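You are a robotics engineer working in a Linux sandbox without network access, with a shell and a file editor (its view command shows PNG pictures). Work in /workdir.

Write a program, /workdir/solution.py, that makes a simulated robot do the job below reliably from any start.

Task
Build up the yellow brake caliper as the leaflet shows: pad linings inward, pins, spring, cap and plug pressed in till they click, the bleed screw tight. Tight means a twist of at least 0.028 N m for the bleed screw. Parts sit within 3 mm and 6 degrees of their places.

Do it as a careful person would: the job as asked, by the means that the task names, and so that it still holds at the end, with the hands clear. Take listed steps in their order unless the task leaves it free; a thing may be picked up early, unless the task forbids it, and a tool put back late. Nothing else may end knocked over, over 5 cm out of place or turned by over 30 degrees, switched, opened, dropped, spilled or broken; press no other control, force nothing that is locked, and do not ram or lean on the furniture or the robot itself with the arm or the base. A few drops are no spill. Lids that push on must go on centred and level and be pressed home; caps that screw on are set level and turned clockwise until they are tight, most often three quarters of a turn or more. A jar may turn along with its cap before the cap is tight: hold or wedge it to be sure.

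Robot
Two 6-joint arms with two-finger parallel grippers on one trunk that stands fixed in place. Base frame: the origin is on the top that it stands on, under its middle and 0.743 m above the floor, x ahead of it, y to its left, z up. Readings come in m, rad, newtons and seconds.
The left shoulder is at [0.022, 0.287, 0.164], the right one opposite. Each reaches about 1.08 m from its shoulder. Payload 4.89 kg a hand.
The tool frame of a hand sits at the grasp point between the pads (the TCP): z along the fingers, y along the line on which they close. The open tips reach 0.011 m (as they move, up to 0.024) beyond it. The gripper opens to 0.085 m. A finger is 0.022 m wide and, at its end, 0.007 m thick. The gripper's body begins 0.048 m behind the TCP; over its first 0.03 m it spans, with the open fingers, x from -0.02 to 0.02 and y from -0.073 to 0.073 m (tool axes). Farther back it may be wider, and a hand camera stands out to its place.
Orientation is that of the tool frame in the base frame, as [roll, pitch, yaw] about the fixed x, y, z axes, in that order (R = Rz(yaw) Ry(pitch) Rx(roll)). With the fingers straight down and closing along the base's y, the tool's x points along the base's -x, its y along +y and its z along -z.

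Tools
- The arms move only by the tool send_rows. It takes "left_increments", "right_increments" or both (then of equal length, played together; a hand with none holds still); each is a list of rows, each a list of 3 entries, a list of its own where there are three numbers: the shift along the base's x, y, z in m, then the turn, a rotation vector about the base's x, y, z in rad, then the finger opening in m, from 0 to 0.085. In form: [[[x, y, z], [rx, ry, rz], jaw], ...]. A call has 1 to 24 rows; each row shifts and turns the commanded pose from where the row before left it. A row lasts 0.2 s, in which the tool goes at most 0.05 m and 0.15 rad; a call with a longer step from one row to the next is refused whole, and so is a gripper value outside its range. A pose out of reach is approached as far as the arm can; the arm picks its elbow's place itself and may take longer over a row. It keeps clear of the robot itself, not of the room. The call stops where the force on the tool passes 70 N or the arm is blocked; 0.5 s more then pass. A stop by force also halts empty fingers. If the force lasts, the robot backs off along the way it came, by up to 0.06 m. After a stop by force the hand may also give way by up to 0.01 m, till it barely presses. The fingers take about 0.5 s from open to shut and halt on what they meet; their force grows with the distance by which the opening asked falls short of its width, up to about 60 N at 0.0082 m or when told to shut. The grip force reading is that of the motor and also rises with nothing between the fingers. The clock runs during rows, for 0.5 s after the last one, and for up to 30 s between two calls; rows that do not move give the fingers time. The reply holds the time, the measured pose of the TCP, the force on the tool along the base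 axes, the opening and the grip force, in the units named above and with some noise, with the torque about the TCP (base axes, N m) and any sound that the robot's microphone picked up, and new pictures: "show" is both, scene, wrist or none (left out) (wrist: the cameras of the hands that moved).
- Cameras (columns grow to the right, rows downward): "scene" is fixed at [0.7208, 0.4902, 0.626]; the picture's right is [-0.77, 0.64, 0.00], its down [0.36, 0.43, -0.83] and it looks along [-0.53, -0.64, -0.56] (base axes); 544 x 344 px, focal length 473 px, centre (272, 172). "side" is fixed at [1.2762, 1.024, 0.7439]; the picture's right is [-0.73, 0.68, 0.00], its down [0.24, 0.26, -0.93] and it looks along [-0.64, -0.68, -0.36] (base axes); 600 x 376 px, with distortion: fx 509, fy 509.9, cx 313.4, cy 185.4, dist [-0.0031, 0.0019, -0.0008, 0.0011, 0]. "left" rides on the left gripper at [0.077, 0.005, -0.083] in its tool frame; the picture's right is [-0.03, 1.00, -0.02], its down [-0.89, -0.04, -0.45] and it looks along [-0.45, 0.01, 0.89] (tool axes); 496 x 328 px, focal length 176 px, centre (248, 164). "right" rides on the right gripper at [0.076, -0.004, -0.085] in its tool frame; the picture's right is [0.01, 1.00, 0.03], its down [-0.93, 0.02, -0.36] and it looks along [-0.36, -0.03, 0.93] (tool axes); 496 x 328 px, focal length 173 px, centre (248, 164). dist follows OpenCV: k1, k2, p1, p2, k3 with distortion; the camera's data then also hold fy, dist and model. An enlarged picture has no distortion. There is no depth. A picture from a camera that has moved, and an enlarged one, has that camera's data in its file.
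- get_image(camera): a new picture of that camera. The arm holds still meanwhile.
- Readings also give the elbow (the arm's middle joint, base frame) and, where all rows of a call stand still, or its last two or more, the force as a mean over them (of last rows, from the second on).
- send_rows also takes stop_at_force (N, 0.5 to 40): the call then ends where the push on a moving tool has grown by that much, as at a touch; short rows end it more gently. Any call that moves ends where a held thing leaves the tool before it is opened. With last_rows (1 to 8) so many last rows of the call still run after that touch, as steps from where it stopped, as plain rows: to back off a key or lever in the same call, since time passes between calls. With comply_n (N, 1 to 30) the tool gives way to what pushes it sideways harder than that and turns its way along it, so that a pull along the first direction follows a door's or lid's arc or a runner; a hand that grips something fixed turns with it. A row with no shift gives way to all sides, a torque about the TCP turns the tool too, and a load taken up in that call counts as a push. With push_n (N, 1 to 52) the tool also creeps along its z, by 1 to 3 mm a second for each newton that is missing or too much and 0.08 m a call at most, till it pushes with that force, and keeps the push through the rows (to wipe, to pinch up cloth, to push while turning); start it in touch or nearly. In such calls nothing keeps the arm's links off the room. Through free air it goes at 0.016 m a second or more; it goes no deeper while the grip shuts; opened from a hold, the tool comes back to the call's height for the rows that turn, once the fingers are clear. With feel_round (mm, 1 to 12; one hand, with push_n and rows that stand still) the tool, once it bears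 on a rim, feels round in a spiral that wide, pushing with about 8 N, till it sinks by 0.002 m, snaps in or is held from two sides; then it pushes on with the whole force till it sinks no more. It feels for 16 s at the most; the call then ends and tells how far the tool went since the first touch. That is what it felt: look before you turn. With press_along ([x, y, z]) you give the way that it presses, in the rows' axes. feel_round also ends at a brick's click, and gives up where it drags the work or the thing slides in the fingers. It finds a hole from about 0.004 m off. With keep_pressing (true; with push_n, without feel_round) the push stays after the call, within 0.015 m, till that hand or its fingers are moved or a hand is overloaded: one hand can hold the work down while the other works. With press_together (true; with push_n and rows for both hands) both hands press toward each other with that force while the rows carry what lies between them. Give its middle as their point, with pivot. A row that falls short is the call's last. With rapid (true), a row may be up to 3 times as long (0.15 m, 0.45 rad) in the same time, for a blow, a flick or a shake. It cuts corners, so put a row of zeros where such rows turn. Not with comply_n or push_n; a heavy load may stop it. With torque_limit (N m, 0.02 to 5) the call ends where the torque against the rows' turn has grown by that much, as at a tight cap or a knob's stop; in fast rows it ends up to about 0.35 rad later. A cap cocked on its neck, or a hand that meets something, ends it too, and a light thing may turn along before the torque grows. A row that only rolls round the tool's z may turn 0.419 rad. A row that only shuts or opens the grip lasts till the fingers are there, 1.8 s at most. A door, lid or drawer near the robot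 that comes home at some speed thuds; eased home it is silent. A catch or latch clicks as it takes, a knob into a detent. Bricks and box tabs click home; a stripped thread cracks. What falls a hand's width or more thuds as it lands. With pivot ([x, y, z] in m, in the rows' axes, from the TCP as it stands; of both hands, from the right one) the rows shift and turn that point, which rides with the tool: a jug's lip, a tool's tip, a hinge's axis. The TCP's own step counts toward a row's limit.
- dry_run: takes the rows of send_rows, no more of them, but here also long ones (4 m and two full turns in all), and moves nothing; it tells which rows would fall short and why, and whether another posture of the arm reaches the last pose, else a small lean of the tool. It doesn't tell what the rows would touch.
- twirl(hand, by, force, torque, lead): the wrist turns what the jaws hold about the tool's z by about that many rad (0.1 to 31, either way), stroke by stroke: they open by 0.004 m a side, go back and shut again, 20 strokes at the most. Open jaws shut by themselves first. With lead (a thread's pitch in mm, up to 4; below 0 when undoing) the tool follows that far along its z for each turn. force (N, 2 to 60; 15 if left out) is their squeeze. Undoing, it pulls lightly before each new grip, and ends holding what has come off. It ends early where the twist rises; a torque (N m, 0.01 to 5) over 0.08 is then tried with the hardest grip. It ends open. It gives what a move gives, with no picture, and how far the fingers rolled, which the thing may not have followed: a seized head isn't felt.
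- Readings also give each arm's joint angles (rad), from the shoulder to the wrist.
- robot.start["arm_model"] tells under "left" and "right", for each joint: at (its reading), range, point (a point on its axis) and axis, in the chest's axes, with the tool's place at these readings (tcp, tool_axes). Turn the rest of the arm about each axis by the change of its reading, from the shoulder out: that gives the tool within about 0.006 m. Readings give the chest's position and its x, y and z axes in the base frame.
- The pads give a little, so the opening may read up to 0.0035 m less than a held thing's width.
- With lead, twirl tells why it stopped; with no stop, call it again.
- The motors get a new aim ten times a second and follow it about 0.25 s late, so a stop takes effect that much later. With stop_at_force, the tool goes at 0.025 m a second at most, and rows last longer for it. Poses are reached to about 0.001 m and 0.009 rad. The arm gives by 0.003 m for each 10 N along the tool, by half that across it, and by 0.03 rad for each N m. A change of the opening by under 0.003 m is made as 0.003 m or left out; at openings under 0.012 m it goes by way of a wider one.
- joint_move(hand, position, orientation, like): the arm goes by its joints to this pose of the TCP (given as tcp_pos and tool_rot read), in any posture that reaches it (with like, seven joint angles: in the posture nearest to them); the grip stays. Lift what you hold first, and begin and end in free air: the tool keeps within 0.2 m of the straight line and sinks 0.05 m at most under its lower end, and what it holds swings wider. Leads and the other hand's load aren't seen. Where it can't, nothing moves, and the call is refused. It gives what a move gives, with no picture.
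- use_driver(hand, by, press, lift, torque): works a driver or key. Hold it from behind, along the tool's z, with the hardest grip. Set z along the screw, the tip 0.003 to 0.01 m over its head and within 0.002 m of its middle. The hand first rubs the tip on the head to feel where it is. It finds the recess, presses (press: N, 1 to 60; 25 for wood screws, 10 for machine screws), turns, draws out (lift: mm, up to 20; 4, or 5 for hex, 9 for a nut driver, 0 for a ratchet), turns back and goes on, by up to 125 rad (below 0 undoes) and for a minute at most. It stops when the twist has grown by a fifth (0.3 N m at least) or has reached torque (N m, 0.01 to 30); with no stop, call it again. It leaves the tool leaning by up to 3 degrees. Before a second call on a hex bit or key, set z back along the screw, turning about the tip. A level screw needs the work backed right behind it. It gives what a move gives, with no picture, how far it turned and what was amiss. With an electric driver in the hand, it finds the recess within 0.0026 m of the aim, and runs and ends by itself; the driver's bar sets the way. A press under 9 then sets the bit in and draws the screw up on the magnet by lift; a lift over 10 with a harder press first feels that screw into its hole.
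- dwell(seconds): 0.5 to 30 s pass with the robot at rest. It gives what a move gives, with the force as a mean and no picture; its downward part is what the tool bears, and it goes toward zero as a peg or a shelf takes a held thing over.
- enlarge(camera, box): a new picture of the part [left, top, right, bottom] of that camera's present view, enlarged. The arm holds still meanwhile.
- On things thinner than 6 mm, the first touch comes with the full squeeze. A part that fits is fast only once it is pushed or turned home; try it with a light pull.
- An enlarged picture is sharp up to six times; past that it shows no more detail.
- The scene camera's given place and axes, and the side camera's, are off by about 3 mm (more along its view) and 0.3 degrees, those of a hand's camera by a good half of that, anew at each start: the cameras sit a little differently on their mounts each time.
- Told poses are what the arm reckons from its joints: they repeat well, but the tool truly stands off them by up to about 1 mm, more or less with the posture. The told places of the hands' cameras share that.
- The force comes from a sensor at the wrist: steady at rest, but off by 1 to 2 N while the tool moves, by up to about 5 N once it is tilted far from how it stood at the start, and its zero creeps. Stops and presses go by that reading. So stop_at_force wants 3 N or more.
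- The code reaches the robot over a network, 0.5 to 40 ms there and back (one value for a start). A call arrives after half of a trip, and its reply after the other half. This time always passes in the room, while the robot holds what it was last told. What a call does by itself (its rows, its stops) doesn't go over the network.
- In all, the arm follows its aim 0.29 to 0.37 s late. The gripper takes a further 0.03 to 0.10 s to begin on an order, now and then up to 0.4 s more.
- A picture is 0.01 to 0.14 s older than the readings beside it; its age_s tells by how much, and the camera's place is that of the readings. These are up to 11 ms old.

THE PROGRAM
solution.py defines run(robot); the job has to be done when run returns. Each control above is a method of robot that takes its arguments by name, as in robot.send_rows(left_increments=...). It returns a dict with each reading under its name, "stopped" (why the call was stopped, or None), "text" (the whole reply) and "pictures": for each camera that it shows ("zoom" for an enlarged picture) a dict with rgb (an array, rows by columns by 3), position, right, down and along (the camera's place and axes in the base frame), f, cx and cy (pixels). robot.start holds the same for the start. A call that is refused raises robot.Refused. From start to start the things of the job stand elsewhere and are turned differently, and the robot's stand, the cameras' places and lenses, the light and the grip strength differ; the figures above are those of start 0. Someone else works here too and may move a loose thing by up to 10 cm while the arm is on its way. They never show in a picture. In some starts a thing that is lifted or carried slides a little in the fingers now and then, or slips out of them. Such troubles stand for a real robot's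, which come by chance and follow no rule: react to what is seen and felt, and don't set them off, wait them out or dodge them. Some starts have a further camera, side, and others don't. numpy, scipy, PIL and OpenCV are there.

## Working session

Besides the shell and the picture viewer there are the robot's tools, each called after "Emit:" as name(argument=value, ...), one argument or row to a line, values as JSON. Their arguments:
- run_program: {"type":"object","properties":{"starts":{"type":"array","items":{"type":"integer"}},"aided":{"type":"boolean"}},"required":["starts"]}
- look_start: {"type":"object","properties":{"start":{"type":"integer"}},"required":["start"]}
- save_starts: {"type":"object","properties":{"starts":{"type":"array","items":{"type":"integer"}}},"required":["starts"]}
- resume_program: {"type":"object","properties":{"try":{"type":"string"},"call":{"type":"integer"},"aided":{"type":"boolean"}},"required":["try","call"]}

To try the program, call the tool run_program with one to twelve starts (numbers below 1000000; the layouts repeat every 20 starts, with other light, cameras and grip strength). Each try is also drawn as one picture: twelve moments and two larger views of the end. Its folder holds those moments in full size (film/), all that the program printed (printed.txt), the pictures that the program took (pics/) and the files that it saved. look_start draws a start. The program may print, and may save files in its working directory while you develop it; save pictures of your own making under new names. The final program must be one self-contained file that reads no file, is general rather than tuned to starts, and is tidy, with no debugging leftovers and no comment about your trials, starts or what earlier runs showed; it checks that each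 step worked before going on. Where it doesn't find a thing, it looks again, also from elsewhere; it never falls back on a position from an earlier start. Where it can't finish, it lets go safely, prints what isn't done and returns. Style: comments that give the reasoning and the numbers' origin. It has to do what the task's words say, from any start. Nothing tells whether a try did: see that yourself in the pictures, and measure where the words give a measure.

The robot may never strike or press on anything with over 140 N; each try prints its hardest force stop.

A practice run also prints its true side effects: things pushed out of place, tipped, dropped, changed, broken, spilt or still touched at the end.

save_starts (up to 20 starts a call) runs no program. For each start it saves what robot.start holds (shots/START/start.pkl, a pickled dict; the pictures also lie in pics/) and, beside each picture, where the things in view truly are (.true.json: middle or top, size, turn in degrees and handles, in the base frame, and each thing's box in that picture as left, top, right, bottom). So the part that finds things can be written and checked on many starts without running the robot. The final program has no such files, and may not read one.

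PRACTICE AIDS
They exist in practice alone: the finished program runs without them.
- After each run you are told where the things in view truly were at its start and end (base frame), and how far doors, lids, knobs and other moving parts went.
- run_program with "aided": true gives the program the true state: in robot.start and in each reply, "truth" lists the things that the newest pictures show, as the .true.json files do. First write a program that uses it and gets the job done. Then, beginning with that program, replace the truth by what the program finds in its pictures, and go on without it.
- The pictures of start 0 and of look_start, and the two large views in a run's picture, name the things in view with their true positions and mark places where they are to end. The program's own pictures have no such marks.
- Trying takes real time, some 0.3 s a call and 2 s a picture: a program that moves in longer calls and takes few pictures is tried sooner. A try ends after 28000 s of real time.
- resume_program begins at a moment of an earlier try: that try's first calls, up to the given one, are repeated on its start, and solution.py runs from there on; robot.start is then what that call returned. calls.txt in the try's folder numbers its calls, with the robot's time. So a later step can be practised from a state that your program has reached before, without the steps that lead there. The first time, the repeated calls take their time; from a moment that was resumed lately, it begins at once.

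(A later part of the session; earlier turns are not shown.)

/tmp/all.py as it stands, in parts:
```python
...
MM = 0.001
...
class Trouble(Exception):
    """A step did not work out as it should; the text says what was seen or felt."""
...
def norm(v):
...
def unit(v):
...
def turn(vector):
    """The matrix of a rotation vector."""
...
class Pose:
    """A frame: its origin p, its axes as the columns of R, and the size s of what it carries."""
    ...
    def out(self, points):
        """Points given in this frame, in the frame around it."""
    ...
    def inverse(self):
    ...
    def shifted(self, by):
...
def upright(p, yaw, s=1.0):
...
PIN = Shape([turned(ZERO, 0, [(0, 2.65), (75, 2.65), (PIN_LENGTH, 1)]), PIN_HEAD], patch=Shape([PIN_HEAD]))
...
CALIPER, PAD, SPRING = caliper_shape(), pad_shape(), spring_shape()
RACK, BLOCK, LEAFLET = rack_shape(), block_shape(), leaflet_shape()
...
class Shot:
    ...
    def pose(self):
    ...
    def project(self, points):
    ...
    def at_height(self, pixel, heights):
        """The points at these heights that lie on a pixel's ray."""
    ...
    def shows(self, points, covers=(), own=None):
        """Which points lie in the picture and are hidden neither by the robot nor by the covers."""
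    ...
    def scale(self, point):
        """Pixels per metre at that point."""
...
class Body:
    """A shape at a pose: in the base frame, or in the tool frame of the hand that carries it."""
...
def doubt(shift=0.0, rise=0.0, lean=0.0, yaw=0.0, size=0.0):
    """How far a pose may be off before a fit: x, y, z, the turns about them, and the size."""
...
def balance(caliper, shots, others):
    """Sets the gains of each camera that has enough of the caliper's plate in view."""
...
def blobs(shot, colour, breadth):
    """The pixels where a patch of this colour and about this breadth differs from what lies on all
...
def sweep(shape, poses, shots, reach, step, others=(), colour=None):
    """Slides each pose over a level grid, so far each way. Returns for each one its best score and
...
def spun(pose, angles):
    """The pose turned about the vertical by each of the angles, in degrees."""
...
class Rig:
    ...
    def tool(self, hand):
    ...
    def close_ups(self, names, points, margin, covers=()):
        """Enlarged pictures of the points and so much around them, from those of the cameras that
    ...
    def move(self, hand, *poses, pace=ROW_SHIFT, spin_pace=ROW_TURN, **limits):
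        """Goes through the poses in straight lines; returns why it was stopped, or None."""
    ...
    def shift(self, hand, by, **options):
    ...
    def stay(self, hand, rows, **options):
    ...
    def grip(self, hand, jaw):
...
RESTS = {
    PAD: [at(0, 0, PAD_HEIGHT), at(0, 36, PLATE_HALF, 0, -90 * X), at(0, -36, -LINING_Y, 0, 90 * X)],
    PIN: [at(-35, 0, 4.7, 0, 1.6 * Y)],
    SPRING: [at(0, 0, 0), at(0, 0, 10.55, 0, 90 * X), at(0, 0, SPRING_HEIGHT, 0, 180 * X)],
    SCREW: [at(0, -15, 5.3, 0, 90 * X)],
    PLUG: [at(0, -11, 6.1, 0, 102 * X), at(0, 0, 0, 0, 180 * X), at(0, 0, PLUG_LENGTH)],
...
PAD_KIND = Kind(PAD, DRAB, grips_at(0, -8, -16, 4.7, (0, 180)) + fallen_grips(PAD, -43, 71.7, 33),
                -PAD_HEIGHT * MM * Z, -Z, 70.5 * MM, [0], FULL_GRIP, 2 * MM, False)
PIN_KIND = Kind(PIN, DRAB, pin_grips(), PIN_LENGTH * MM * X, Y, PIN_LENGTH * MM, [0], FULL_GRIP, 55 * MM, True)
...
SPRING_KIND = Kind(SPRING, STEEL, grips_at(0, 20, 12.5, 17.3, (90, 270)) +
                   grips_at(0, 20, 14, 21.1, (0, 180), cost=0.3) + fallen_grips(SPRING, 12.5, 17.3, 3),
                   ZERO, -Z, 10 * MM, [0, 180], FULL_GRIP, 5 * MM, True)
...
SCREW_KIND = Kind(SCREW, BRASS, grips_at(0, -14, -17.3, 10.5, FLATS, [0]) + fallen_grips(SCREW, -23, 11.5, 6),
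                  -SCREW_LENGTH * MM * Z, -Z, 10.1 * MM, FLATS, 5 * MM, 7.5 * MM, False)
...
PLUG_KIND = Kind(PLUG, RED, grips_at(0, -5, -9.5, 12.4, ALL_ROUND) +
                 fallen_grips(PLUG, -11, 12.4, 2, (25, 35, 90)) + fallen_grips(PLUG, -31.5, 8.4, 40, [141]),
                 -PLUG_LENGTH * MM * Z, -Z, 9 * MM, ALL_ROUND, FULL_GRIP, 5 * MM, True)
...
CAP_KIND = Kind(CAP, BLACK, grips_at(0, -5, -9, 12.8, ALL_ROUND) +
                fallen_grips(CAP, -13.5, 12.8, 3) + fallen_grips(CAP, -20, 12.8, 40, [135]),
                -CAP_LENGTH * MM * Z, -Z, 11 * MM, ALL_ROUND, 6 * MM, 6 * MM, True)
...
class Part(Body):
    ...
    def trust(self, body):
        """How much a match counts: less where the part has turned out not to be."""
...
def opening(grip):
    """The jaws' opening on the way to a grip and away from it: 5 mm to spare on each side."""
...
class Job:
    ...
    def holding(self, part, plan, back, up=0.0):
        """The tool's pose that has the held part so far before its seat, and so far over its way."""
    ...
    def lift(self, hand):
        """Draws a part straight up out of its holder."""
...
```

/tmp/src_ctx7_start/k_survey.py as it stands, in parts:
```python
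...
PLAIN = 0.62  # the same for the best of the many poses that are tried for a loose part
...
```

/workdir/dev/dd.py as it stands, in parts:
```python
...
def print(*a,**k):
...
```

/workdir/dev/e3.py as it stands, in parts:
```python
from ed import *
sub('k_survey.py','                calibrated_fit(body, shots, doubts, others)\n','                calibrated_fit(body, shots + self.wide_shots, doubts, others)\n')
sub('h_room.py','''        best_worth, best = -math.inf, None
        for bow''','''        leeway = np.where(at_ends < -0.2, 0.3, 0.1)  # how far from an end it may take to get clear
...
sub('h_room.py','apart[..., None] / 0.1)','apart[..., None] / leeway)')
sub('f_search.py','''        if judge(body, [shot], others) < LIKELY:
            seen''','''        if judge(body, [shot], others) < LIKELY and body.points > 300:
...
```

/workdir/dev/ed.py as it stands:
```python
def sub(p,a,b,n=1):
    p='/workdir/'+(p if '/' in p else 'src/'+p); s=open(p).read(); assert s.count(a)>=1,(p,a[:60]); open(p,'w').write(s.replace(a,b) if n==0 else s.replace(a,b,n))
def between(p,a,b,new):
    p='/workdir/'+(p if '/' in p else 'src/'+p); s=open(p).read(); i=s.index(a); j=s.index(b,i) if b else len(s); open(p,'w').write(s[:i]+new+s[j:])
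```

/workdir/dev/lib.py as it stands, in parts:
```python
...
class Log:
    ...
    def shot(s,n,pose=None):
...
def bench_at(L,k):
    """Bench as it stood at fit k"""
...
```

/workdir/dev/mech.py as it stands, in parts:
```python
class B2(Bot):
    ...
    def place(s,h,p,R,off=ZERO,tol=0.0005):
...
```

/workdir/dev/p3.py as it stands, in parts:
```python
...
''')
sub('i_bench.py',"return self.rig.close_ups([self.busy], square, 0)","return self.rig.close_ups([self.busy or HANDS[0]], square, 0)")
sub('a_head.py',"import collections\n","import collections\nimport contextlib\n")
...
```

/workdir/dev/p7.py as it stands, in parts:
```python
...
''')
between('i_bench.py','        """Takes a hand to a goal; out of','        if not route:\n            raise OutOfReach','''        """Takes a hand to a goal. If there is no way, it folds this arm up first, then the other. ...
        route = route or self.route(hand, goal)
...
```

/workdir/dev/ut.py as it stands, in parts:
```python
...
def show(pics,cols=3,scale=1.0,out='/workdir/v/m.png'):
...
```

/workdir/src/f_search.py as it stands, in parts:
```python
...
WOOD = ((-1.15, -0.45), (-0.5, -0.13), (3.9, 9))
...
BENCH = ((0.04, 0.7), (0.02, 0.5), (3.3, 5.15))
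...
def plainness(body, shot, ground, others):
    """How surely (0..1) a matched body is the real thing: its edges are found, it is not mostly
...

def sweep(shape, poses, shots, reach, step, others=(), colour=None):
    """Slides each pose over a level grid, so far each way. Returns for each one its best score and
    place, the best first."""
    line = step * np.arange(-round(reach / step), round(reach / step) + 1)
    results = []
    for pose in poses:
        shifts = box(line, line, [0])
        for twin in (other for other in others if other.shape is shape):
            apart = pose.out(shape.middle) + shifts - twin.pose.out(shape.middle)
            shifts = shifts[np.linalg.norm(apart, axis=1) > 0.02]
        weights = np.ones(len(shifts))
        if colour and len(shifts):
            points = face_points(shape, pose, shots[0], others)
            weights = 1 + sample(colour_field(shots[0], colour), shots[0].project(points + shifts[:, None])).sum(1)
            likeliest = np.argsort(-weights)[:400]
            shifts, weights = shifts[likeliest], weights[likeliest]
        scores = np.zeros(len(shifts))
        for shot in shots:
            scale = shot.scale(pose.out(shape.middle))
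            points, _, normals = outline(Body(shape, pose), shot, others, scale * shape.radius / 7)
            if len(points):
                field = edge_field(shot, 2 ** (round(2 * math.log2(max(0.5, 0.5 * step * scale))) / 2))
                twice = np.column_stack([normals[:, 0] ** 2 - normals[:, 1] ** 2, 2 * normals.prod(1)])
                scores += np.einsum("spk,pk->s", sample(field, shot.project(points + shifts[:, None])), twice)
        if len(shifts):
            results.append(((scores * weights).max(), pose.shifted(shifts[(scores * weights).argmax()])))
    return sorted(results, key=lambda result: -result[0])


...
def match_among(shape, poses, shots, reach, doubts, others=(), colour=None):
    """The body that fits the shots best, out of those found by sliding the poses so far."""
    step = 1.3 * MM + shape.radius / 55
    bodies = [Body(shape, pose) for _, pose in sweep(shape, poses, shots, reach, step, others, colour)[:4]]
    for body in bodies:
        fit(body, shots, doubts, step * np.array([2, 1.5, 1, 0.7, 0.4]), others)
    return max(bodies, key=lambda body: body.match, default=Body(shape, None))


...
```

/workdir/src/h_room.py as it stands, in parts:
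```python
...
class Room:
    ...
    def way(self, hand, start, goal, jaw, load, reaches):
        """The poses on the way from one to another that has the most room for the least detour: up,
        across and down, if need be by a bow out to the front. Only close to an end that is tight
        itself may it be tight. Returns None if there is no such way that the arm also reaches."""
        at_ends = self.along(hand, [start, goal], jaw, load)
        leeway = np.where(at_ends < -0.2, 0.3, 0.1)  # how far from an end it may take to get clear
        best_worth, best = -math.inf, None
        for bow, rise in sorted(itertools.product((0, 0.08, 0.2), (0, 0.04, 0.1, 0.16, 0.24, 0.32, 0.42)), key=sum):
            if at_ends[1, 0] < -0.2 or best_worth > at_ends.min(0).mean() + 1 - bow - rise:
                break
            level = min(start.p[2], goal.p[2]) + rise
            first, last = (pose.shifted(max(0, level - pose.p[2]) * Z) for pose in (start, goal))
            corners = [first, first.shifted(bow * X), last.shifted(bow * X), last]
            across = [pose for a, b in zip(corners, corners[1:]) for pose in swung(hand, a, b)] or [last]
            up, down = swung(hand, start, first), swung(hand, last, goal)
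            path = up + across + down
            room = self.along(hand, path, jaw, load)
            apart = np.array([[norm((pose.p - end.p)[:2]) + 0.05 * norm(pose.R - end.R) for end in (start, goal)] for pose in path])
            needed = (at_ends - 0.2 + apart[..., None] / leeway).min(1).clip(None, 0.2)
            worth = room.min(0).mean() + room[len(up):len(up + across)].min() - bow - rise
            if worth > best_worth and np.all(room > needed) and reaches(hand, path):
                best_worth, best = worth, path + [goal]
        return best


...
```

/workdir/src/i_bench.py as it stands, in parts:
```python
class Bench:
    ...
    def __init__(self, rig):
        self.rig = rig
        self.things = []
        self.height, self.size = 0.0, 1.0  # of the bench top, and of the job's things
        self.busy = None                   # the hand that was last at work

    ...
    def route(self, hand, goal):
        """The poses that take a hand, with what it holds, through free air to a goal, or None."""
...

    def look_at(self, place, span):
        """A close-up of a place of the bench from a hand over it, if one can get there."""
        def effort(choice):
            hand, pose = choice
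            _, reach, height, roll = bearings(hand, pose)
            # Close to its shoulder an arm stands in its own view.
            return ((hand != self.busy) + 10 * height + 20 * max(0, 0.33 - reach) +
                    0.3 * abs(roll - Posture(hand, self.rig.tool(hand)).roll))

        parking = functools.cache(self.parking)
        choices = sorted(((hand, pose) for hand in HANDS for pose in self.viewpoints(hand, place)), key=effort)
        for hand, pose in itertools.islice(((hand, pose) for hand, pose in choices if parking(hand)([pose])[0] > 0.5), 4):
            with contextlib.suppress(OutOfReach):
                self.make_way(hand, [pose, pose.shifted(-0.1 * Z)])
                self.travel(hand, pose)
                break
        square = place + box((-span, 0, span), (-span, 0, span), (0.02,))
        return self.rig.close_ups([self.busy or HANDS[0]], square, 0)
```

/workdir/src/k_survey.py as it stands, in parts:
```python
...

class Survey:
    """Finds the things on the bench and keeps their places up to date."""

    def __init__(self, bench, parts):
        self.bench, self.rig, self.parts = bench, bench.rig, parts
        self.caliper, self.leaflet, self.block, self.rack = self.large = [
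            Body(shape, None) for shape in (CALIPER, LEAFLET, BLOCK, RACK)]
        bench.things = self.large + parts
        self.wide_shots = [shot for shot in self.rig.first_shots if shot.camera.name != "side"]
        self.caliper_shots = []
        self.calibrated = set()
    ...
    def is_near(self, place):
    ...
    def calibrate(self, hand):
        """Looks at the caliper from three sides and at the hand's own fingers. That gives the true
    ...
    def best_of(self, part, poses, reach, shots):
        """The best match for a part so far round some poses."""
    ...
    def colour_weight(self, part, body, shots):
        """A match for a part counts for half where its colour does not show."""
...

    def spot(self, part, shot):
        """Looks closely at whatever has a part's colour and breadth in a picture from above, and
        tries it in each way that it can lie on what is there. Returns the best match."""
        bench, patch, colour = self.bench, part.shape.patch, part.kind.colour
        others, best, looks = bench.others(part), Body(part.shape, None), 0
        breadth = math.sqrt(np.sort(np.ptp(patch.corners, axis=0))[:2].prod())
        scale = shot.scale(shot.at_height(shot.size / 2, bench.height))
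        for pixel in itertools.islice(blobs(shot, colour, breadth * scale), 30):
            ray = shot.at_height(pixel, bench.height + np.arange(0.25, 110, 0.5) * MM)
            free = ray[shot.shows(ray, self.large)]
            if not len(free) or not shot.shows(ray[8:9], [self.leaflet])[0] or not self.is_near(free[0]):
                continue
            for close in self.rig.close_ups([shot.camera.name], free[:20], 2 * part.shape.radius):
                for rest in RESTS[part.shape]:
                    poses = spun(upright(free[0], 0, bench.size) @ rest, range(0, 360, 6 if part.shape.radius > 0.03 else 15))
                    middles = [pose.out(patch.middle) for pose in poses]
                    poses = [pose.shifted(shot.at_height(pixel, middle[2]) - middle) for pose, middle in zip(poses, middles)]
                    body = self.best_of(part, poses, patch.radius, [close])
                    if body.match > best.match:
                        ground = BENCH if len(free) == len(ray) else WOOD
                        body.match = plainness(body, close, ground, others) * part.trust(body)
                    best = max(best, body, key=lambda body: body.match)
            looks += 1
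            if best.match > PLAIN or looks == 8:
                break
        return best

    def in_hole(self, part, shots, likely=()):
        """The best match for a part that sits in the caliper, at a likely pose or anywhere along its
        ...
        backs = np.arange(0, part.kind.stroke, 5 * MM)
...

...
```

```bash
cd /workdir && awk '$1>=119 && $1<=146' runs/043_start106/trace.txt | sed -E "s/, /,/g; s/ s[01]\.[0-9]{3}//; s/'//g" | cut -c1-150 | head -60
```

```text
 120.4 carry_in lift l 5  [229.4,-233.2,77.9] F [0.2,-0.8,-0.6] gap 5.7 45.9 
 120.4  way left [ 1.12  0.66  0.08 -1.9 ] [ 1.29  0.43  0.14 -1.85] room [ 0.69 -0.65] top 0.24 n 18
 123.0 carry_in travel l 18  [229.3,-232.9,205.5] F [0.2,-0.1,-0.2] gap 0.0 38.6 {stopped: stopped in row 5 (left hand): the held thing left the tool;
 124.1 let_go grip l 1  [229.3,-232.9,205.5] F [0.2,-0.1,-0.0] gap 14.9 0.0 
 125.6 put_away let_go l 4  [240.2,-231.2,253.9] F [0.3,-0.1,-0.6] gap 14.9 0.0 
 125.6 PRINT first pin: stopped in row 5 (left hand): the held thing left the tool; the commanded pose is now the measured one
 125.6  way left [ 1.1   0.66  0.25 -1.92] [ 1.18  0.65  0.18 -1.96] room [1. 1.] top 0.23 n 4
 127.6 look_at travel l 4  [185.2,-234.2,183.7] F [0.7,-0.1,-0.1] gap 14.9 0.0 
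 127.6  fit#116 follow BLOCK [236.1,-307.3,-6.6] [-0.0,-0.0,-82.7] d[0.5,0.2,0.0] m0.72 n469 [le44]
 127.6  fit#117 match_among PIN [256.8,-235.0,26.1] [-0.0,0.0,-173.3] d[-1.1,1.8,0.0] m0.46 n162 [le45]
 127.6  fit#118 match_among PIN [191.2,-239.5,26.1] [-0.0,0.0,9.6] d[0.1,-0.5,-0.0] m0.33 n163 [le45]
 127.6  fit#119 match_among PIN [283.2,-276.1,26.1] [0.0,-0.0,-172.6] d[-0.3,-0.4,0.0] m0.42 n114 [le45]
 127.6 PLAN first pin left   lean 0 cost 1.50 short 0.050 [[1.14,0.66,0.04,1.26],[1.22,0.43,0.11,-1.94]]
 127.6  way right [ 0.33  0.27  0.6  -1.5 ] [ 1.03  0.27  0.6  -1.5 ] room [1. 1.] top 0.60 n 8
 131.4 make_way travel r 8  [84.3,-119.4,600.2] F [0.6,-0.6,0.4] gap 85.3 0.1 
 131.4  way left [ 1.18  0.65  0.18 -1.96] [1.17 0.66 0.09 1.29] room [1. 1.] top 0.18 n 28
 137.1 take travel l 24  [195.4,-241.3,100.2] F [0.4,0.2,-0.2] gap 14.9 0.1 
 138.6 take travel l 4  [196.0,-242.1,89.8] F [-0.1,-0.3,-0.4] gap 14.9 0.0 
 138.6  fit#120 match_among PIN [257.9,-237.3,26.1] [0.0,-0.0,-175.0] d[1.1,-2.4,0.0] m0.23 n271 [le46]
 138.6  fit#121 match_among PIN [260.4,-230.5,26.0] [0.0,-0.0,-171.7] d[-0.6,0.2,-0.0] m0.26 n259 [le46]
 138.6 PRINT first pin: it is no longer where it was seen
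 138.6  way left [1.17 0.66 0.09 1.29] [1.04 0.68 0.18 1.04] room [1. 1.] top 0.18 n 6
 141.2 look_at travel l 6  [292.4,-235.0,183.3] F [0.1,-0.2,-0.7] gap 14.9 0.1 
 141.2  fit#122 follow BLOCK [235.9,-307.8,-6.6] [-0.0,-0.0,-82.6] d[-0.2,-0.5,0.0] m0.75 n470 [le47]
 141.2  fit#123 match_among PIN [181.6,-244.4,26.1] [0.0,0.0,7.8] d[1.4,1.5,-0.0] m0.36 n166 [le48]
 141.2  fit#124 match_among PIN [270.1,-232.3,26.1] [-0.0,0.0,-173.1] d[-0.4,0.6,-0.0] m0.26 n159 [le48]
 141.2  fit#125 match_among PIN [283.3,-276.3,26.1] [-0.0,0.0,-172.7] d[0.0,-0.3,0.0] m0.29 n101 [le48]
 141.2  fit#126 match_among PIN [193.7,-322.8,17.6] [0.0,1.6,176.3] d[-0.8,0.5,-0.0] m0.19 n107 [le49]
 141.2  fit#127 match_among PIN [193.0,-327.2,17.6] [-0.0,1.6,168.1] d[0.5,-0.3,0.0] m0.18 n90 [le49]
 141.2  fit#128 match_among PIN [195.4,-320.5,17.6] [-0.0,1.6,125.7] d[0.7,-1.3,0.0] m0.09 n128 [le49]
 141.2  fit#129 match_among PIN [191.5,-328.3,17.6] [0.0,1.6,164.7] d[-1.1,0.2,0.0] m0.24 n91 [le49]
 141.2  fit#130 match_among PIN [192.6,-327.6,17.6] [0.0,1.6,169.3] d[-0.3,-0.4,0.0] m0.24 n90 [le50]
 141.2  fit#131 match_among PIN [187.2,-329.2,17.6] [-0.0,1.6,161.9] d[0.5,-0.5,0.0] m0.19 n97 [le50]
 141.2  fit#132 match_among PIN [188.7,-335.0,17.6] [0.0,1.6,156.7] d[-0.3,-0.5,0.0] m0.16 n118 [le50]
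 141.2  fit#133 match_among PIN [202.4,-326.7,17.6] [-0.0,1.6,41.5] d[-0.3,-0.1,0.0] m0.12 n78 [le50]
 141.2  fit#134 match_among PIN [195.4,-112.2,67.6] [0.0,1.6,77.7] d[0.0,1.2,0.0] m0.27 n127 [le51]
 141.2  fit#135 match_among PIN [195.4,-111.5,67.6] [-0.0,1.6,72.8] d[-0.5,-0.1,-0.0] m0.17 n123 [le51]
 141.2  fit#136 match_among PIN [190.1,-108.9,67.6] [-0.0,1.6,82.3] d[-0.4,0.1,0.0] m0.37 n89 [le51]
 141.2  fit#137 match_among PIN [198.3,-110.8,67.6] [-0.0,1.6,89.6] d[-0.2,0.3,0.0] m0.38 n111 [le51]
 141.2  fit#138 match_among PIN [248.1,-225.8,19.6] [-0.0,1.6,-159.0] d[0.9,-2.4,0.0] m0.35 n123 [le52]
 141.2  fit#139 match_among PIN [240.3,-227.4,19.6] [-0.0,1.6,-162.8] d[-0.3,-0.4,-0.0] m0.34 n125 [le52]
 141.2  fit#140 match_among PIN [247.5,-222.1,19.6] [-0.0,1.6,-151.5] d[0.0,-0.4,0.0] m0.22 n124 [le52]
 141.2  fit#141 match_among PIN [245.1,-234.0,19.6] [-0.0,1.6,-170.3] d[0.4,-1.2,0.0] m0.29 n127 [le52]
 141.2  fit#142 match_among PIN [247.8,-237.4,18.6] [-0.0,1.6,-173.5] d[-0.5,0.7,-0.0] m0.33 n129 [le53]
 141.2  fit#143 match_among PIN [248.5,-233.4,18.6] [-0.0,1.6,-170.3] d[0.1,-1.0,-0.0] m0.27 n120 [le53]
 141.2  fit#144 match_among PIN [248.2,-238.1,18.6] [0.0,1.6,-178.3] d[-0.1,1.6,-0.0] m0.25 n130 [le53]
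 141.2  fit#145 match_among PIN [236.0,-231.9,18.6] [-0.0,1.6,-160.9] d[0.2,1.0,-0.0] m0.30 n123 [le53]
 141.2  fit#146 match_among PIN [154.6,-136.2,30.1] [0.0,1.6,-35.2] d[0.2,0.1,-0.0] m0.04 n129 [le54]
 141.2  fit#147 match_among PIN [154.1,-127.2,30.1] [-0.0,1.6,-43.1] d[0.1,1.1,0.0] m0.05 n116 [le54]
 141.2  fit#148 match_among PIN [147.5,-126.0,30.1] [-0.0,1.6,-138.4] d[-0.1,0.1,0.0] m0.00 n40 [le54]
 141.2  fit#149 match_among PIN [148.2,-126.5,30.1] [0.0,1.6,-131.9] d[0.1,0.0,-0.0] m0.00 n53 [le54]
 141.2  fit#150 match_among PIN [244.4,-283.5,17.6] [0.0,1.6,-172.9] d[0.3,0.0,0.0] m0.34 n57 [le55]
 141.2  fit#151 match_among PIN [241.7,-272.5,17.6] [-0.0,1.6,-159.9] d[1.3,-0.1,0.0] m0.13 n93 [le55]
 141.2  fit#152 match_among PIN [246.5,-280.1,17.6] [0.0,1.6,-143.2] d[-0.9,-0.3,-0.0] m0.13 n111 [le55]
 141.2  fit#153 match_among PIN [250.0,-271.4,17.6] [0.0,1.6,162.2] d[1.3,-1.0,0.0] m0.18 n131 [le55]
 141.2  fit#154 match_among PIN [161.6,-335.1,-1.4] [-0.0,1.6,-90.3] d[0.3,0.6,-0.0] m0.54 n98 [le56]
 141.2  fit#155 match_among PIN [163.1,-334.7,-1.4] [0.0,1.6,-82.8] d[-1.0,1.0,-0.0] m0.78 n57 [le56]
 141.2  fit#156 match_among PIN [149.2,-329.1,-1.4] [0.0,1.6,169.2] d[-0.1,-0.3,0.0] m0.31 n97 [le56]
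 141.2  fit#157 match_among PIN [163.6,-333.6,-1.4] [-0.0,1.6,-96.6] d[0.8,-0.1,-0.0] m0.26 n89 [le56]
 141.2  way left [1.04 0.68 0.18 1.04] [1.11 0.75 0.18 1.11] room [1. 1.] top 0.18 n 4
```

```bash
cd /workdir/dev && python - <<'EOF'
from ed import *
sub('h_room.py','''        leeway = np.where(at_ends < -0.2, 0.3, 0.1)  # how far from an end it may take to get clear
''','''        # Clear within 0.1 m of the ends; an arm that stands too near to something may take longer.
        leeway = np.array([[0.3 if at_ends[0, 0] < -0.2 else 0.1, 0.1], [0.1, 0.1]])
''')
EOF
awk '$1>=141.3 && $1<=304' ../runs/043_start106/trace.txt | grep -E "look_at|m0\.[5-9]" | grep -v "BLOCK\|RACK\|CALIPER" | sed -E "s/, /,/g; s/ s[01]\.[0-9]{3}//; s/'//g" | cut -c1-130 | head -70
cat > t41.py <<'EOF'
from lib import *
L=Log('043_start106')
show([cv2.resize(L.shot(n).rgb,(600,397)) for n in (44,45,46,47,48,52)],3)
EOF
python t41.py
```

```text
 146.7 look_at travel l 4  [270.7,-308.0,182.7] F [0.4,-0.2,-0.3] gap 14.9 0.0 
 146.7  fit#178 match_among PIN [193.2,-241.9,17.6] [-0.0,1.6,12.4] d[-1.2,-0.9,-0.0] m0.57 n118 [le63]
 162.4 look_at travel r 24  [160.8,253.4,183.7] F [0.3,0.0,0.9] gap 85.3 0.1 
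 174.5 look_at travel r 24  [501.8,-38.4,343.4] F [-0.3,-0.9,0.3] gap 85.3 0.0 
 179.2 look_at travel r 20  [516.1,-498.0,183.3] F [0.3,-0.4,0.4] gap 85.3 0.1 
 179.2  fit#257 match_among PIN [322.4,-397.0,3.6] [0.0,1.6,98.0] d[1.0,0.1,-0.0] m0.59 n75 [ri88]
 185.8 look_at travel r 24  [374.5,86.3,342.7] F [0.7,-0.7,0.1] gap 85.3 0.1 
 189.3 look_at travel r 14  [237.9,180.1,183.1] F [0.2,-0.6,0.5] gap 85.3 0.2 
 194.9 look_at travel r 8  [28.9,181.3,183.0] F [1.2,0.5,0.8] gap 85.3 0.0 
 208.9 look_at travel l 18  [13.0,-259.3,182.3] F [0.0,-0.2,0.1] gap 14.9 0.0 
 208.9  fit#314 match_among PIN [159.4,-323.1,-1.4] [0.0,1.6,96.9] d[0.2,0.3,-0.0] m0.59 n128 [le105]
 208.9  fit#338 match_among PIN [150.6,-227.7,7.6] [0.0,1.6,-82.2] d[-0.7,-1.2,-0.0] m0.66 n74 [le111]
 208.9  fit#344 match_among PIN [159.3,-322.7,-1.4] [0.0,1.6,96.9] d[0.6,0.6,-0.0] m0.66 n127 [le112]
 215.1 look_at travel l 10  [234.3,-79.1,183.4] F [0.1,-0.7,-0.4] gap 14.9 0.1 
 215.1  fit#347 match_among PIN [107.5,-47.9,67.1] [0.0,1.6,125.9] d[-0.3,0.2,0.0] m0.50 n20 [le114]
 220.7 look_at travel l 11  [50.8,-86.7,183.6] F [0.0,-0.1,-0.1] gap 14.9 0.0 
 241.9 look_at travel r 24  [262.5,357.1,201.9] F [0.0,-0.2,1.3] gap 85.3 0.1 
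 243.2 look_at travel r 3  [240.3,387.9,183.0] F [0.6,-0.3,1.1] gap 85.3 0.0 
 293.9  fit#464 match_among PIN [-183.2,397.9,-1.4] [-0.0,1.6,127.8] d[1.3,-0.0,-0.0] m0.50 n70 [ri140]
 301.4 look_at travel r 24  [259.7,-497.7,352.2] F [-0.6,-0.5,0.0] gap 85.3 0.0 
 303.5 look_at travel r 7  [253.1,-504.6,182.4] F [0.3,-0.6,0.2] gap 85.3 0.1 
 303.5  fit#494 match_among PIN [280.4,-401.8,-1.4] [0.0,1.6,-172.9] d[-0.3,2.3,0.0] m0.50 n9 [ri147]
 303.5  fit#500 match_among PIN [188.0,-413.7,0.1] [0.0,1.6,1.3] d[-0.6,0.7,0.0] m0.50 n54 [ri149]
```

View /workdir/v/m.png

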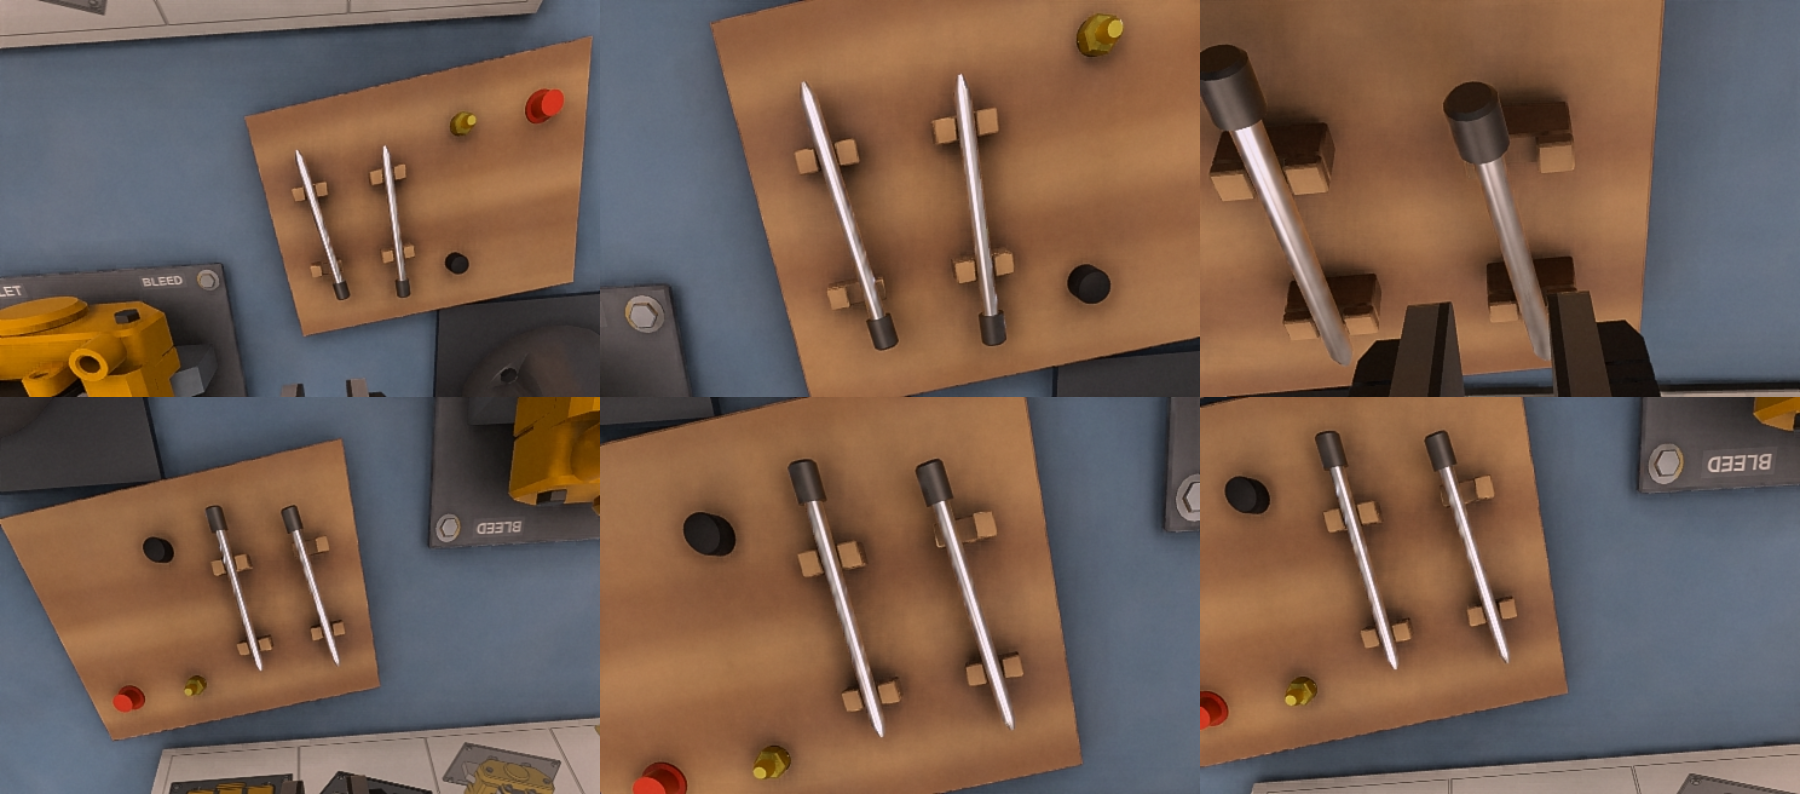

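```bash
cd /workdir/dev && cat drop.py; grep -h "PRINT.*left the tool\|PRINT.*slipped" ../runs/0[2-4]*/trace.txt | cut -c1-80 | head -30; grep -B3 -h "PRINT.*left the tool" ../runs/04*/trace.txt | grep "left the tool;" | grep -v PRINT | cut -c1-130; ls -d ../runs/03[2-9]* | tr '\n' ' ' | sed 's#../runs/##g'
```

```text
# ---- development only: drops each part once ----
_DROPPED=set(); _ci=Job.carry_in
_ONLY=('bleed screw','inlet plug','dust cap'); _DROP=_ONLY[1:]; _ASIDE=(0.006,0.012)
def _carry_in(self,part,plan):
    if part.name in _DROPPED or part.name not in _DROP: return _ci(self,part,plan)
    _DROPPED.add(part.name); rig=self.rig; h=plan.hand
    rng=np.random.default_rng(int(abs(rig.tool(h).p[0])*1e6))
    rig.shift(h,0.032*Z,pace=0.008); a=rng.uniform(0,6.28); d=np.array([math.cos(a),math.sin(a),0]); k=rng.choice(_ASIDE)
    if k: rig.move(h,Pose(rig.tool(h).p+k*d,turn(k*25*d)@rig.tool(h).R))
    rig.grip(h,opening(plan.grip)); rig.shift(h,0.02*Z); rig.grip(h,0)
    raise Trouble(f'DROP {k}')
Job.carry_in=_carry_in
_in=Job.install
def _install(self,part):
    if part.name in _ONLY: _in(self,part)
Job.install=_install
ATTEMPTS=7
  80.1 PRINT front pad: stopped in row 5 (left hand): the held thing left the to
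 359.3 PRINT spring: stopped in row 2 (left hand): the held thing left the tool;
  49.5 PRINT back pad: stopped in row 5 (right hand): the held thing left the to
 134.1 PRINT first pin: stopped in row 5 (right hand): the held thing left the t
  54.2 PRINT back pad: stopped in row 5 (right hand): the held thing left the to
 373.5 PRINT second pin: stopped in row 8 (right hand): the held thing left the 
 125.6 PRINT first pin: stopped in row 5 (left hand): the held thing left the to
 594.7 PRINT second pin: stopped in row 5 (left hand): the held thing left the t
  91.8 PRINT front pad: stopped in row 9 (left hand): the held thing left the to
  51.7 carry_in lift r 5  [521.7, -308.9, 124.0] F [0.2, 0.2, 0.7] gap 0.0 42.0 {'stopped': 'stopped in row 5 (right hand): the he
 371.0 carry_in travel r 10  [594.2, -10.9, 137.5] F [0.1, 0.0, 0.4] gap 0.0 44.3 {'stopped': 'stopped in row 8 (right hand): the 
 123.0 carry_in travel l 18  [229.3, -232.9, 205.5] F [0.2, -0.1, -0.2] gap 0.0 38.6 {'stopped': 'stopped in row 5 (left hand): th
 592.1 carry_in lift l 5  [230.6, -283.0, 77.8] F [0.4, -0.6, -1.0] gap 0.0 38.5 {'stopped': 'stopped in row 5 (left hand): the he
  89.3 carry_in travel l 20  [160.2, -184.5, 179.5] F [-0.1, -0.5, 0.3] gap 0.0 36.4 {'stopped': 'stopped in row 9 (left hand): th
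033_start53 033_start59 033_start60 033_start63 033_start64 033_start66 034_start59 034_start60 034_start67 034_start68 034_start69 034_start70 034_start71 034_start72 034_start73 034_start74 035_start70 036_start70 036_start73 036_start75 036_start76 036_start77 036_start78 036_start79 036_start80 036_start90 036_start93 037_start61 037_start62 037_start65 037_start67 037_start68 037_start69 038_start61 038_start62 038_start65 038_start67 038_start68 038_start69 039_start65 039_start66 039_start67 039_start68 
```

```bash
cd /workdir/dev && cat > t42.py <<'EOF'
from lib import *
import time,sys
KIND={k.shape:k for k in (PAD_KIND,PIN_KIND,SPRING_KIND,SCREW_KIND,PLUG_KIND,CAP_KIND)}
def ranks(L,n,shape,true,B):
    shot=L.shot(n); large=[t for t in B.things if t.shape in (CALIPER,LEAFLET,BLOCK,RACK)]
    cal=large[0]; balance(cal,[L.shot(m) for f in L.F if f['caller']=='calibrated_fit' for m in f['shots'] if L.S[m]['cam']==shot.camera.name][:0]+[shot],[])
    others=[t for t in B.things if not(t.shape is shape and norm(t.pose.p-true.p)<0.03)]
    patch,colour=shape.patch,KIND[shape].colour
    breadth=math.sqrt(np.sort(np.ptp(patch.corners,axis=0))[:2].prod()); scale=shot.scale(shot.at_height(shot.size/2,B.height))
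    R=[]; t=time.time(); tp=shot.project(true.out(patch.middle))
    for pixel in itertools.islice(blobs(shot,colour,breadth*scale),30):
        ray=shot.at_height(pixel,B.height+np.arange(0.25,110,0.5)*MM); free=ray[shot.shows(ray,large)]
        if not len(free) or not shot.shows(ray[8:9],[large[1]])[0]: continue
        sc=0
        for rest in RESTS[shape]:
            poses=spun(upright(free[0],0,B.size)@rest,range(0,360,6 if shape.radius>0.03 else 15))
            mids=[p.out(patch.middle) for p in poses]
            poses=[p.shifted(shot.at_height(pixel,m[2])-m) for p,m in zip(poses,mids)]
            r=sweep(shape,poses,[shot],patch.radius,1.3*MM+shape.radius/55,others,colour)
            if r: sc=max(sc,r[0][0])
        R.append((round(sc),norm(pixel-tp)<1.2*patch.radius*shot.scale(true.p)))
    return ' '.join(f"{s}{'*'*bool(h)}" for s,h in R)+f'  t{time.time()-t:.1f}'
L=Log('043_start106'); B,cal,b=bench_at(L,178)
for n in (44,47,57): print(n,ranks(L,n,PIN,b.pose,B))
for d in ('043_start96','043_start104','043_start105','043_start107','043_start113'):
    L=Log(d)
    for name in ('SPRING','PIN','PAD','CAP'):
        K=[i for i,f in enumerate(L.F) if f['shape']==name and f['caller']=='match_among']
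        last=[i for i,f in enumerate(L.F) if f['shape'] in (name,'?') and f['caller']=='see_in_hand' and i>K[0]][0]
        k=max([i for i in K if i<last],key=lambda i:L.F[i]['match']*(L.F[i]['caller']=='match_among'))
        B,cal,b=bench_at(L,k)
        ov=[f['shots'][0] for f in L.F[:last] if f['caller']=='follow']
        ov=[n for n in ov if L.shot(n).shows(b.pose.p[None])[0]]
        if ov: print(d,name,ranks(L,ov[0],b.shape,b.pose,B))
EOF
python t42.py
```

```text
44 95 4 128 146 98 505* 198 56 102 4 312 63 291 336 183 298 63 166 78 83 141 225 380 276 58  t5.5
47 72 88 115 60 179 228 219 359 94 480* 75 458 242 160 207 201 267 110 81  t3.8
57 87 170 157 147 479* 366 125 69 120 344 157 438 64 110 70 135 419 71 315  t3.5
043_start96 SPRING 1587* 396 1581* 434 1669* 1576* 453 520 533 393 466 432 227 481 258 281  t21.3
043_start96 PIN 273 451* 529 250 179 242 226 225 371 256 168 176 176 165 168 243 245 182 206 238 164 224 225 132 198 140 216 195 118  t4.4
043_start96 CAP 1257* 143 170 44 65 52  t1.5
043_start104 SPRING 334 2199* 1980* 502 482 580 174 486 507 246 468 351 372 460 282 582  t22.0
043_start104 PIN 227 303 527 258 528* 317 269 252 228 444 441 443 165 377 351 257 220 201 344 395 195  t3.4
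043_start104 CAP 1235* 206 236 199 204 55 115 51 148 62 82 92  t2.8
043_start105 SPRING 2084* 2177* 510 462 1966*  t6.9
043_start105 PIN 323 465 127 439* 215 114 440 114 168 315  t1.6
043_start105 CAP 1084* 138 133  t0.7
043_start107 SPRING 1932* 107 1927* 1884* 1084 371 651 664  t11.6
043_start107 PIN 210 514 558* 274 237 204 303 141 325 501 265 254 176 187 126 407 392 50 244 259  t3.4
043_start107 CAP 1402* 187 94 181 273 209 96 208 105 52 41 18 32 80 19 116 31 22  t4.7
043_start113 SPRING 2056* 662 443 409 1800* 651 1836* 664 735 709 523 897 623 480 225 561  t19.1
043_start113 PIN 348 328 477* 292 279 260 288 256 189 517 330  t1.7
043_start113 CAP 882* 119 119 109 202 86 150 207 314 202 261  t2.7
```

```bash
cd /workdir/dev && cat > e4.py <<'EOF'
from ed import *
between('k_survey.py','''    def spot(self, part, shot):''','''    def in_hole(''','''    def sites(self, part, shot):
        """Whatever has a part's colour and breadth in a picture from above, the plainest first."""
        bench, shape, colour = self.bench, part.shape, part.kind.colour
        breadth = math.sqrt(np.sort(np.ptp(shape.patch.corners, axis=0))[:2].prod())
        for pixel in blobs(shot, colour, breadth * shot.scale(shot.at_height(shot.size / 2, bench.height))):
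            ray = shot.at_height(pixel, bench.height + np.arange(0.25, 110, 0.5) * MM)
            free = ray[shot.shows(ray, self.large)]
            if not len(free) or not shot.shows(ray[8:9], [self.leaflet])[0] or not self.is_near(free[0]):
                continue
            ways = [[pose.shifted(shot.at_height(pixel, middle[2]) - middle)
                     for pose in spun(upright(free[0], 0, bench.size) @ rest, range(0, 360, 6 if shape.radius > 0.03 else 15))
                     for middle in [pose.out(shape.patch.middle)]] for rest in RESTS[shape]]
            scores = sweep(shape, sum(ways, []), [shot], shape.patch.radius, bench.others(part), colour)
            if scores:
                yield Site(scores[0][0], free[:20], BENCH if len(free) == len(ray) else WOOD, ways)

    def spot(self, part, shot):
        """Looks closely at the most promising sites for a part. Returns the best match."""
        others, sites, waiting = self.bench.others(part), self.sites(part, shot), []
        best, ground = Body(part.shape, None), None
        for count in (3, 5, 20, 0, 0):
            waiting = sorted([*waiting, *itertools.islice(sites, count)], key=lambda site: site.promise)
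            if not waiting:
                break
            site = waiting.pop()
            for close in self.rig.close_ups([shot.camera.name], site.points, 2 * part.shape.radius):
                for poses in site.ways:
                    body = self.best_of(part, poses, part.shape.patch.radius, [close])
                    if body.match > best.match:
                        body.match = plainness(body, close, site.ground, others) * part.trust(body)
                    if body.match > best.match:
                        best, ground = body, site.ground
            if best.match > PLAIN:
                break
        return self.as_fallen(part, best.pose, shot.pose.p, ground) if part.traces and best.pose else best

    def as_fallen(self, part, pose, eye, ground):
        """A part that has fallen may lie aslant on anything. Looks at it from both sides, and fits
        it freely from round the level pose that it seemed to have from the eye."""
        shape, middle, shots = part.shape, pose.out(part.shape.middle), []
        for side in (-1, 1):
            self.calibrate(self.bench.busy)
            self.bench.go_over(middle + side * 0.05 * np.cross(pose.R[:, 0], Z))
            shots += self.rig.close_ups([self.bench.busy], pose.out(shape.skin), 0.025)
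        level, others = Body(shape, pose), self.bench.others(part)
        if len(shots) < 2:
            return level
        axes = upright(middle, math.atan2(*pose.R[1::-1, 0]))
        tilted = [Body(shape, (axes @ at(0, 0, 0, 0, tip) @ axes.inverse() @ pose).shifted(nearer * MM * unit(eye - middle)))
                  for tip in box((-50, -25, 0, 25, 50), (-15, 0, 15), [0]) for nearer in (-3, 5, 13)
                  if shape is not PIN or not tip[0]]
        free = max(tilted, key=lambda body: fit(body, shots, doubt(5 * MM, 5 * MM, 0.2, 0.2), [6 * MM, *NEAR], others))
        best = level if fit(level, shots, doubt(3 * MM, 0.7 * MM, 0.003, 0.1), NEAR, others) > free.match - 0.08 else free
        best.match *= self.colour_weight(part, best, shots)
        best.match = max(plainness(best, shot, ground, others) for shot in shots) * part.trust(best)
        return best

''')
sub('k_survey.py','''

class Survey:''','''
# A place where a loose part may lie. promise: how well its outline fits there. ground: the colour
# of what it would lie on. ways: for each way that it can lie, its poses all round.
Site = collections.namedtuple("Site", "promise points ground ways")


class Survey:''')
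sub('f_search.py','def sweep(shape, poses, shots, reach, step, others=(), colour=None):','''def grid_step(shape):
    """The step of a search for a shape: small enough for a fit to reach it from the nearest place."""
    return 1.3 * MM + shape.radius / 55


def sweep(shape, poses, shots, reach, others=(), colour=None):''')
sub('f_search.py','''    line = step * np.arange(-round''','''    step = grid_step(shape)
    line = step * np.arange(-round''')
sub('f_search.py','''    step = 1.3 * MM + shape.radius / 55
    bodies = [Body(shape, pose) for _, pose in sweep(shape, poses, shots, reach, step, others, colour)[:4]]''','''    bodies = [Body(shape, pose) for _, pose in sweep(shape, poses, shots, reach, others, colour)[:4]]''')
sub('f_search.py','fit(body, shots, doubts, step * np.array(','fit(body, shots, doubts, grid_step(shape) * np.array(')
sub('i_bench.py','''    def look_at(self, place, span):
        """A close-up of a place of the bench from a hand over it, if one can get there."""
''','''    def go_over(self, place):
        """Takes a hand to where its camera looks down on a place of the bench, if one can get there."""
''')
sub('i_bench.py','''                break
        square =''','''                break

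    def look_at(self, place, span):
        """A close-up of a place of the bench and so much round it, from a hand over it."""
        self.go_over(place)
        square =''')
sub('i_bench.py','[self.busy or HANDS[0]]','[self.busy]')
sub('i_bench.py','self.busy = None                   #','self.busy = HANDS[1]               #')
EOF
python e4.py; grep -n "busy" ../src/*.py | cut -c1-150; grep -n "^HANDS" ../src/*.py
cat > drop.py <<'EOF'
# ---- development only: drops each part once ----
_DROPPED=set(); _ci=Job.carry_in
_ONLY=('back pad','front pad','first pin','second pin','spring'); _DROP=('back pad','first pin','spring')
def _carry_in(self,part,plan):
    if part.name in _DROPPED or part.name not in _DROP: return _ci(self,part,plan)
    _DROPPED.add(part.name); rig=self.rig; h=plan.hand
    rng=np.random.default_rng(int(abs(self.caliper.pose.p[0])*50)+len(part.name)+int(rig.robot.start['left_tcp_pos'][0]*1e4))
    self.lift(h); route=self.bench.route(h,self.holding(part,plan,part.kind.stroke+STAND_OFF,2*OVER_SEAT)) or []
    k=int(rng.uniform(0.1,0.75)*len(route)); rig.move(h,*route[:k])
    d=rng.normal(0,1,3); rig.jaws[h]=opening(plan.grip); rig.move(h,Pose(rig.tool(h).p+0.006*d*(1,1,0),turn(0.08*d)@rig.tool(h).R)); rig.stay(h,2); rig.shift(h,0.01*Z); rig.grip(h,0)
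    raise Trouble(f'DROP {k}/{len(route)} {rig.tool(h).p.round(3)}')
Job.carry_in=_carry_in
_in=Job.install
def _install(self,part):
    if part.name in _ONLY:
        try: _in(self,part)
        except Trouble as t: print('FAILED',t)
Job.install=_install
ATTEMPTS=7
_af=Survey.as_fallen
def _as_fallen(self,part,*a):
    b=_af(self,part,*a); say('FALLEN',part.name,_pp(b.pose),'m%.2f'%b.match,'fit',len(_FITS)-1); return b
Survey.as_fallen=_as_fallen
EOF
```

```text
../src/i_bench.py:8:        self.busy = HANDS[1]               # the hand that was last at work
../src/i_bench.py:93:        self.busy = hand
../src/i_bench.py:112:            return ((hand != self.busy) + 10 * height + 20 * max(0, 0.33 - reach) +
../src/i_bench.py:127:        return self.rig.close_ups([self.busy], square, 0)
../src/j_parts.py:231:        cost = grip.cost + 0.1 * (hand != bench.busy) + 0.02 * (np.ptp(rolls) + np.abs(rolls).max())
../src/k_survey.py:186:            self.calibrate(self.bench.busy)
../src/k_survey.py:188:            shots += self.rig.close_ups([self.bench.busy], pose.out(shape.skin), 0.025)
../src/k_survey.py:279:        shots = self.rig.close_ups([self.bench.busy], cap.pose.out(CAP.skin), 8 * MM)
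../src/k_survey.py:282:            shots = self.rig.close_ups([self.bench.busy], cap.pose.out(CAP.skin), 8 * MM)
../src/l_job.py:355:        for hand in sorted(HANDS, key=lambda hand: hand != self.bench.busy):
../src/a_head.py:18:HANDS = ("left", "right")
```

```bash
cd /workdir/dev && python - <<'EOF'
from ed import *
sub('k_survey.py','''            self.calibrate(self.bench.busy)
            self.bench.go_over(middle + side * 0.05 * np.cross(pose.R[:, 0], Z))
            shots += self.rig.close_ups([self.bench.busy], pose.out(shape.skin), 0.025)
''','''            self.bench.go_over(middle + side * 0.05 * np.cross(pose.R[:, 0], Z))
            shots += self.rig.close_ups([self.bench.busy], pose.out(shape.skin), 0.025)
            self.calibrate(self.bench.busy)
''')
EOF
cd ..; ./mk.sh debug.py drop.py
```

```text
2313 solution.py
```

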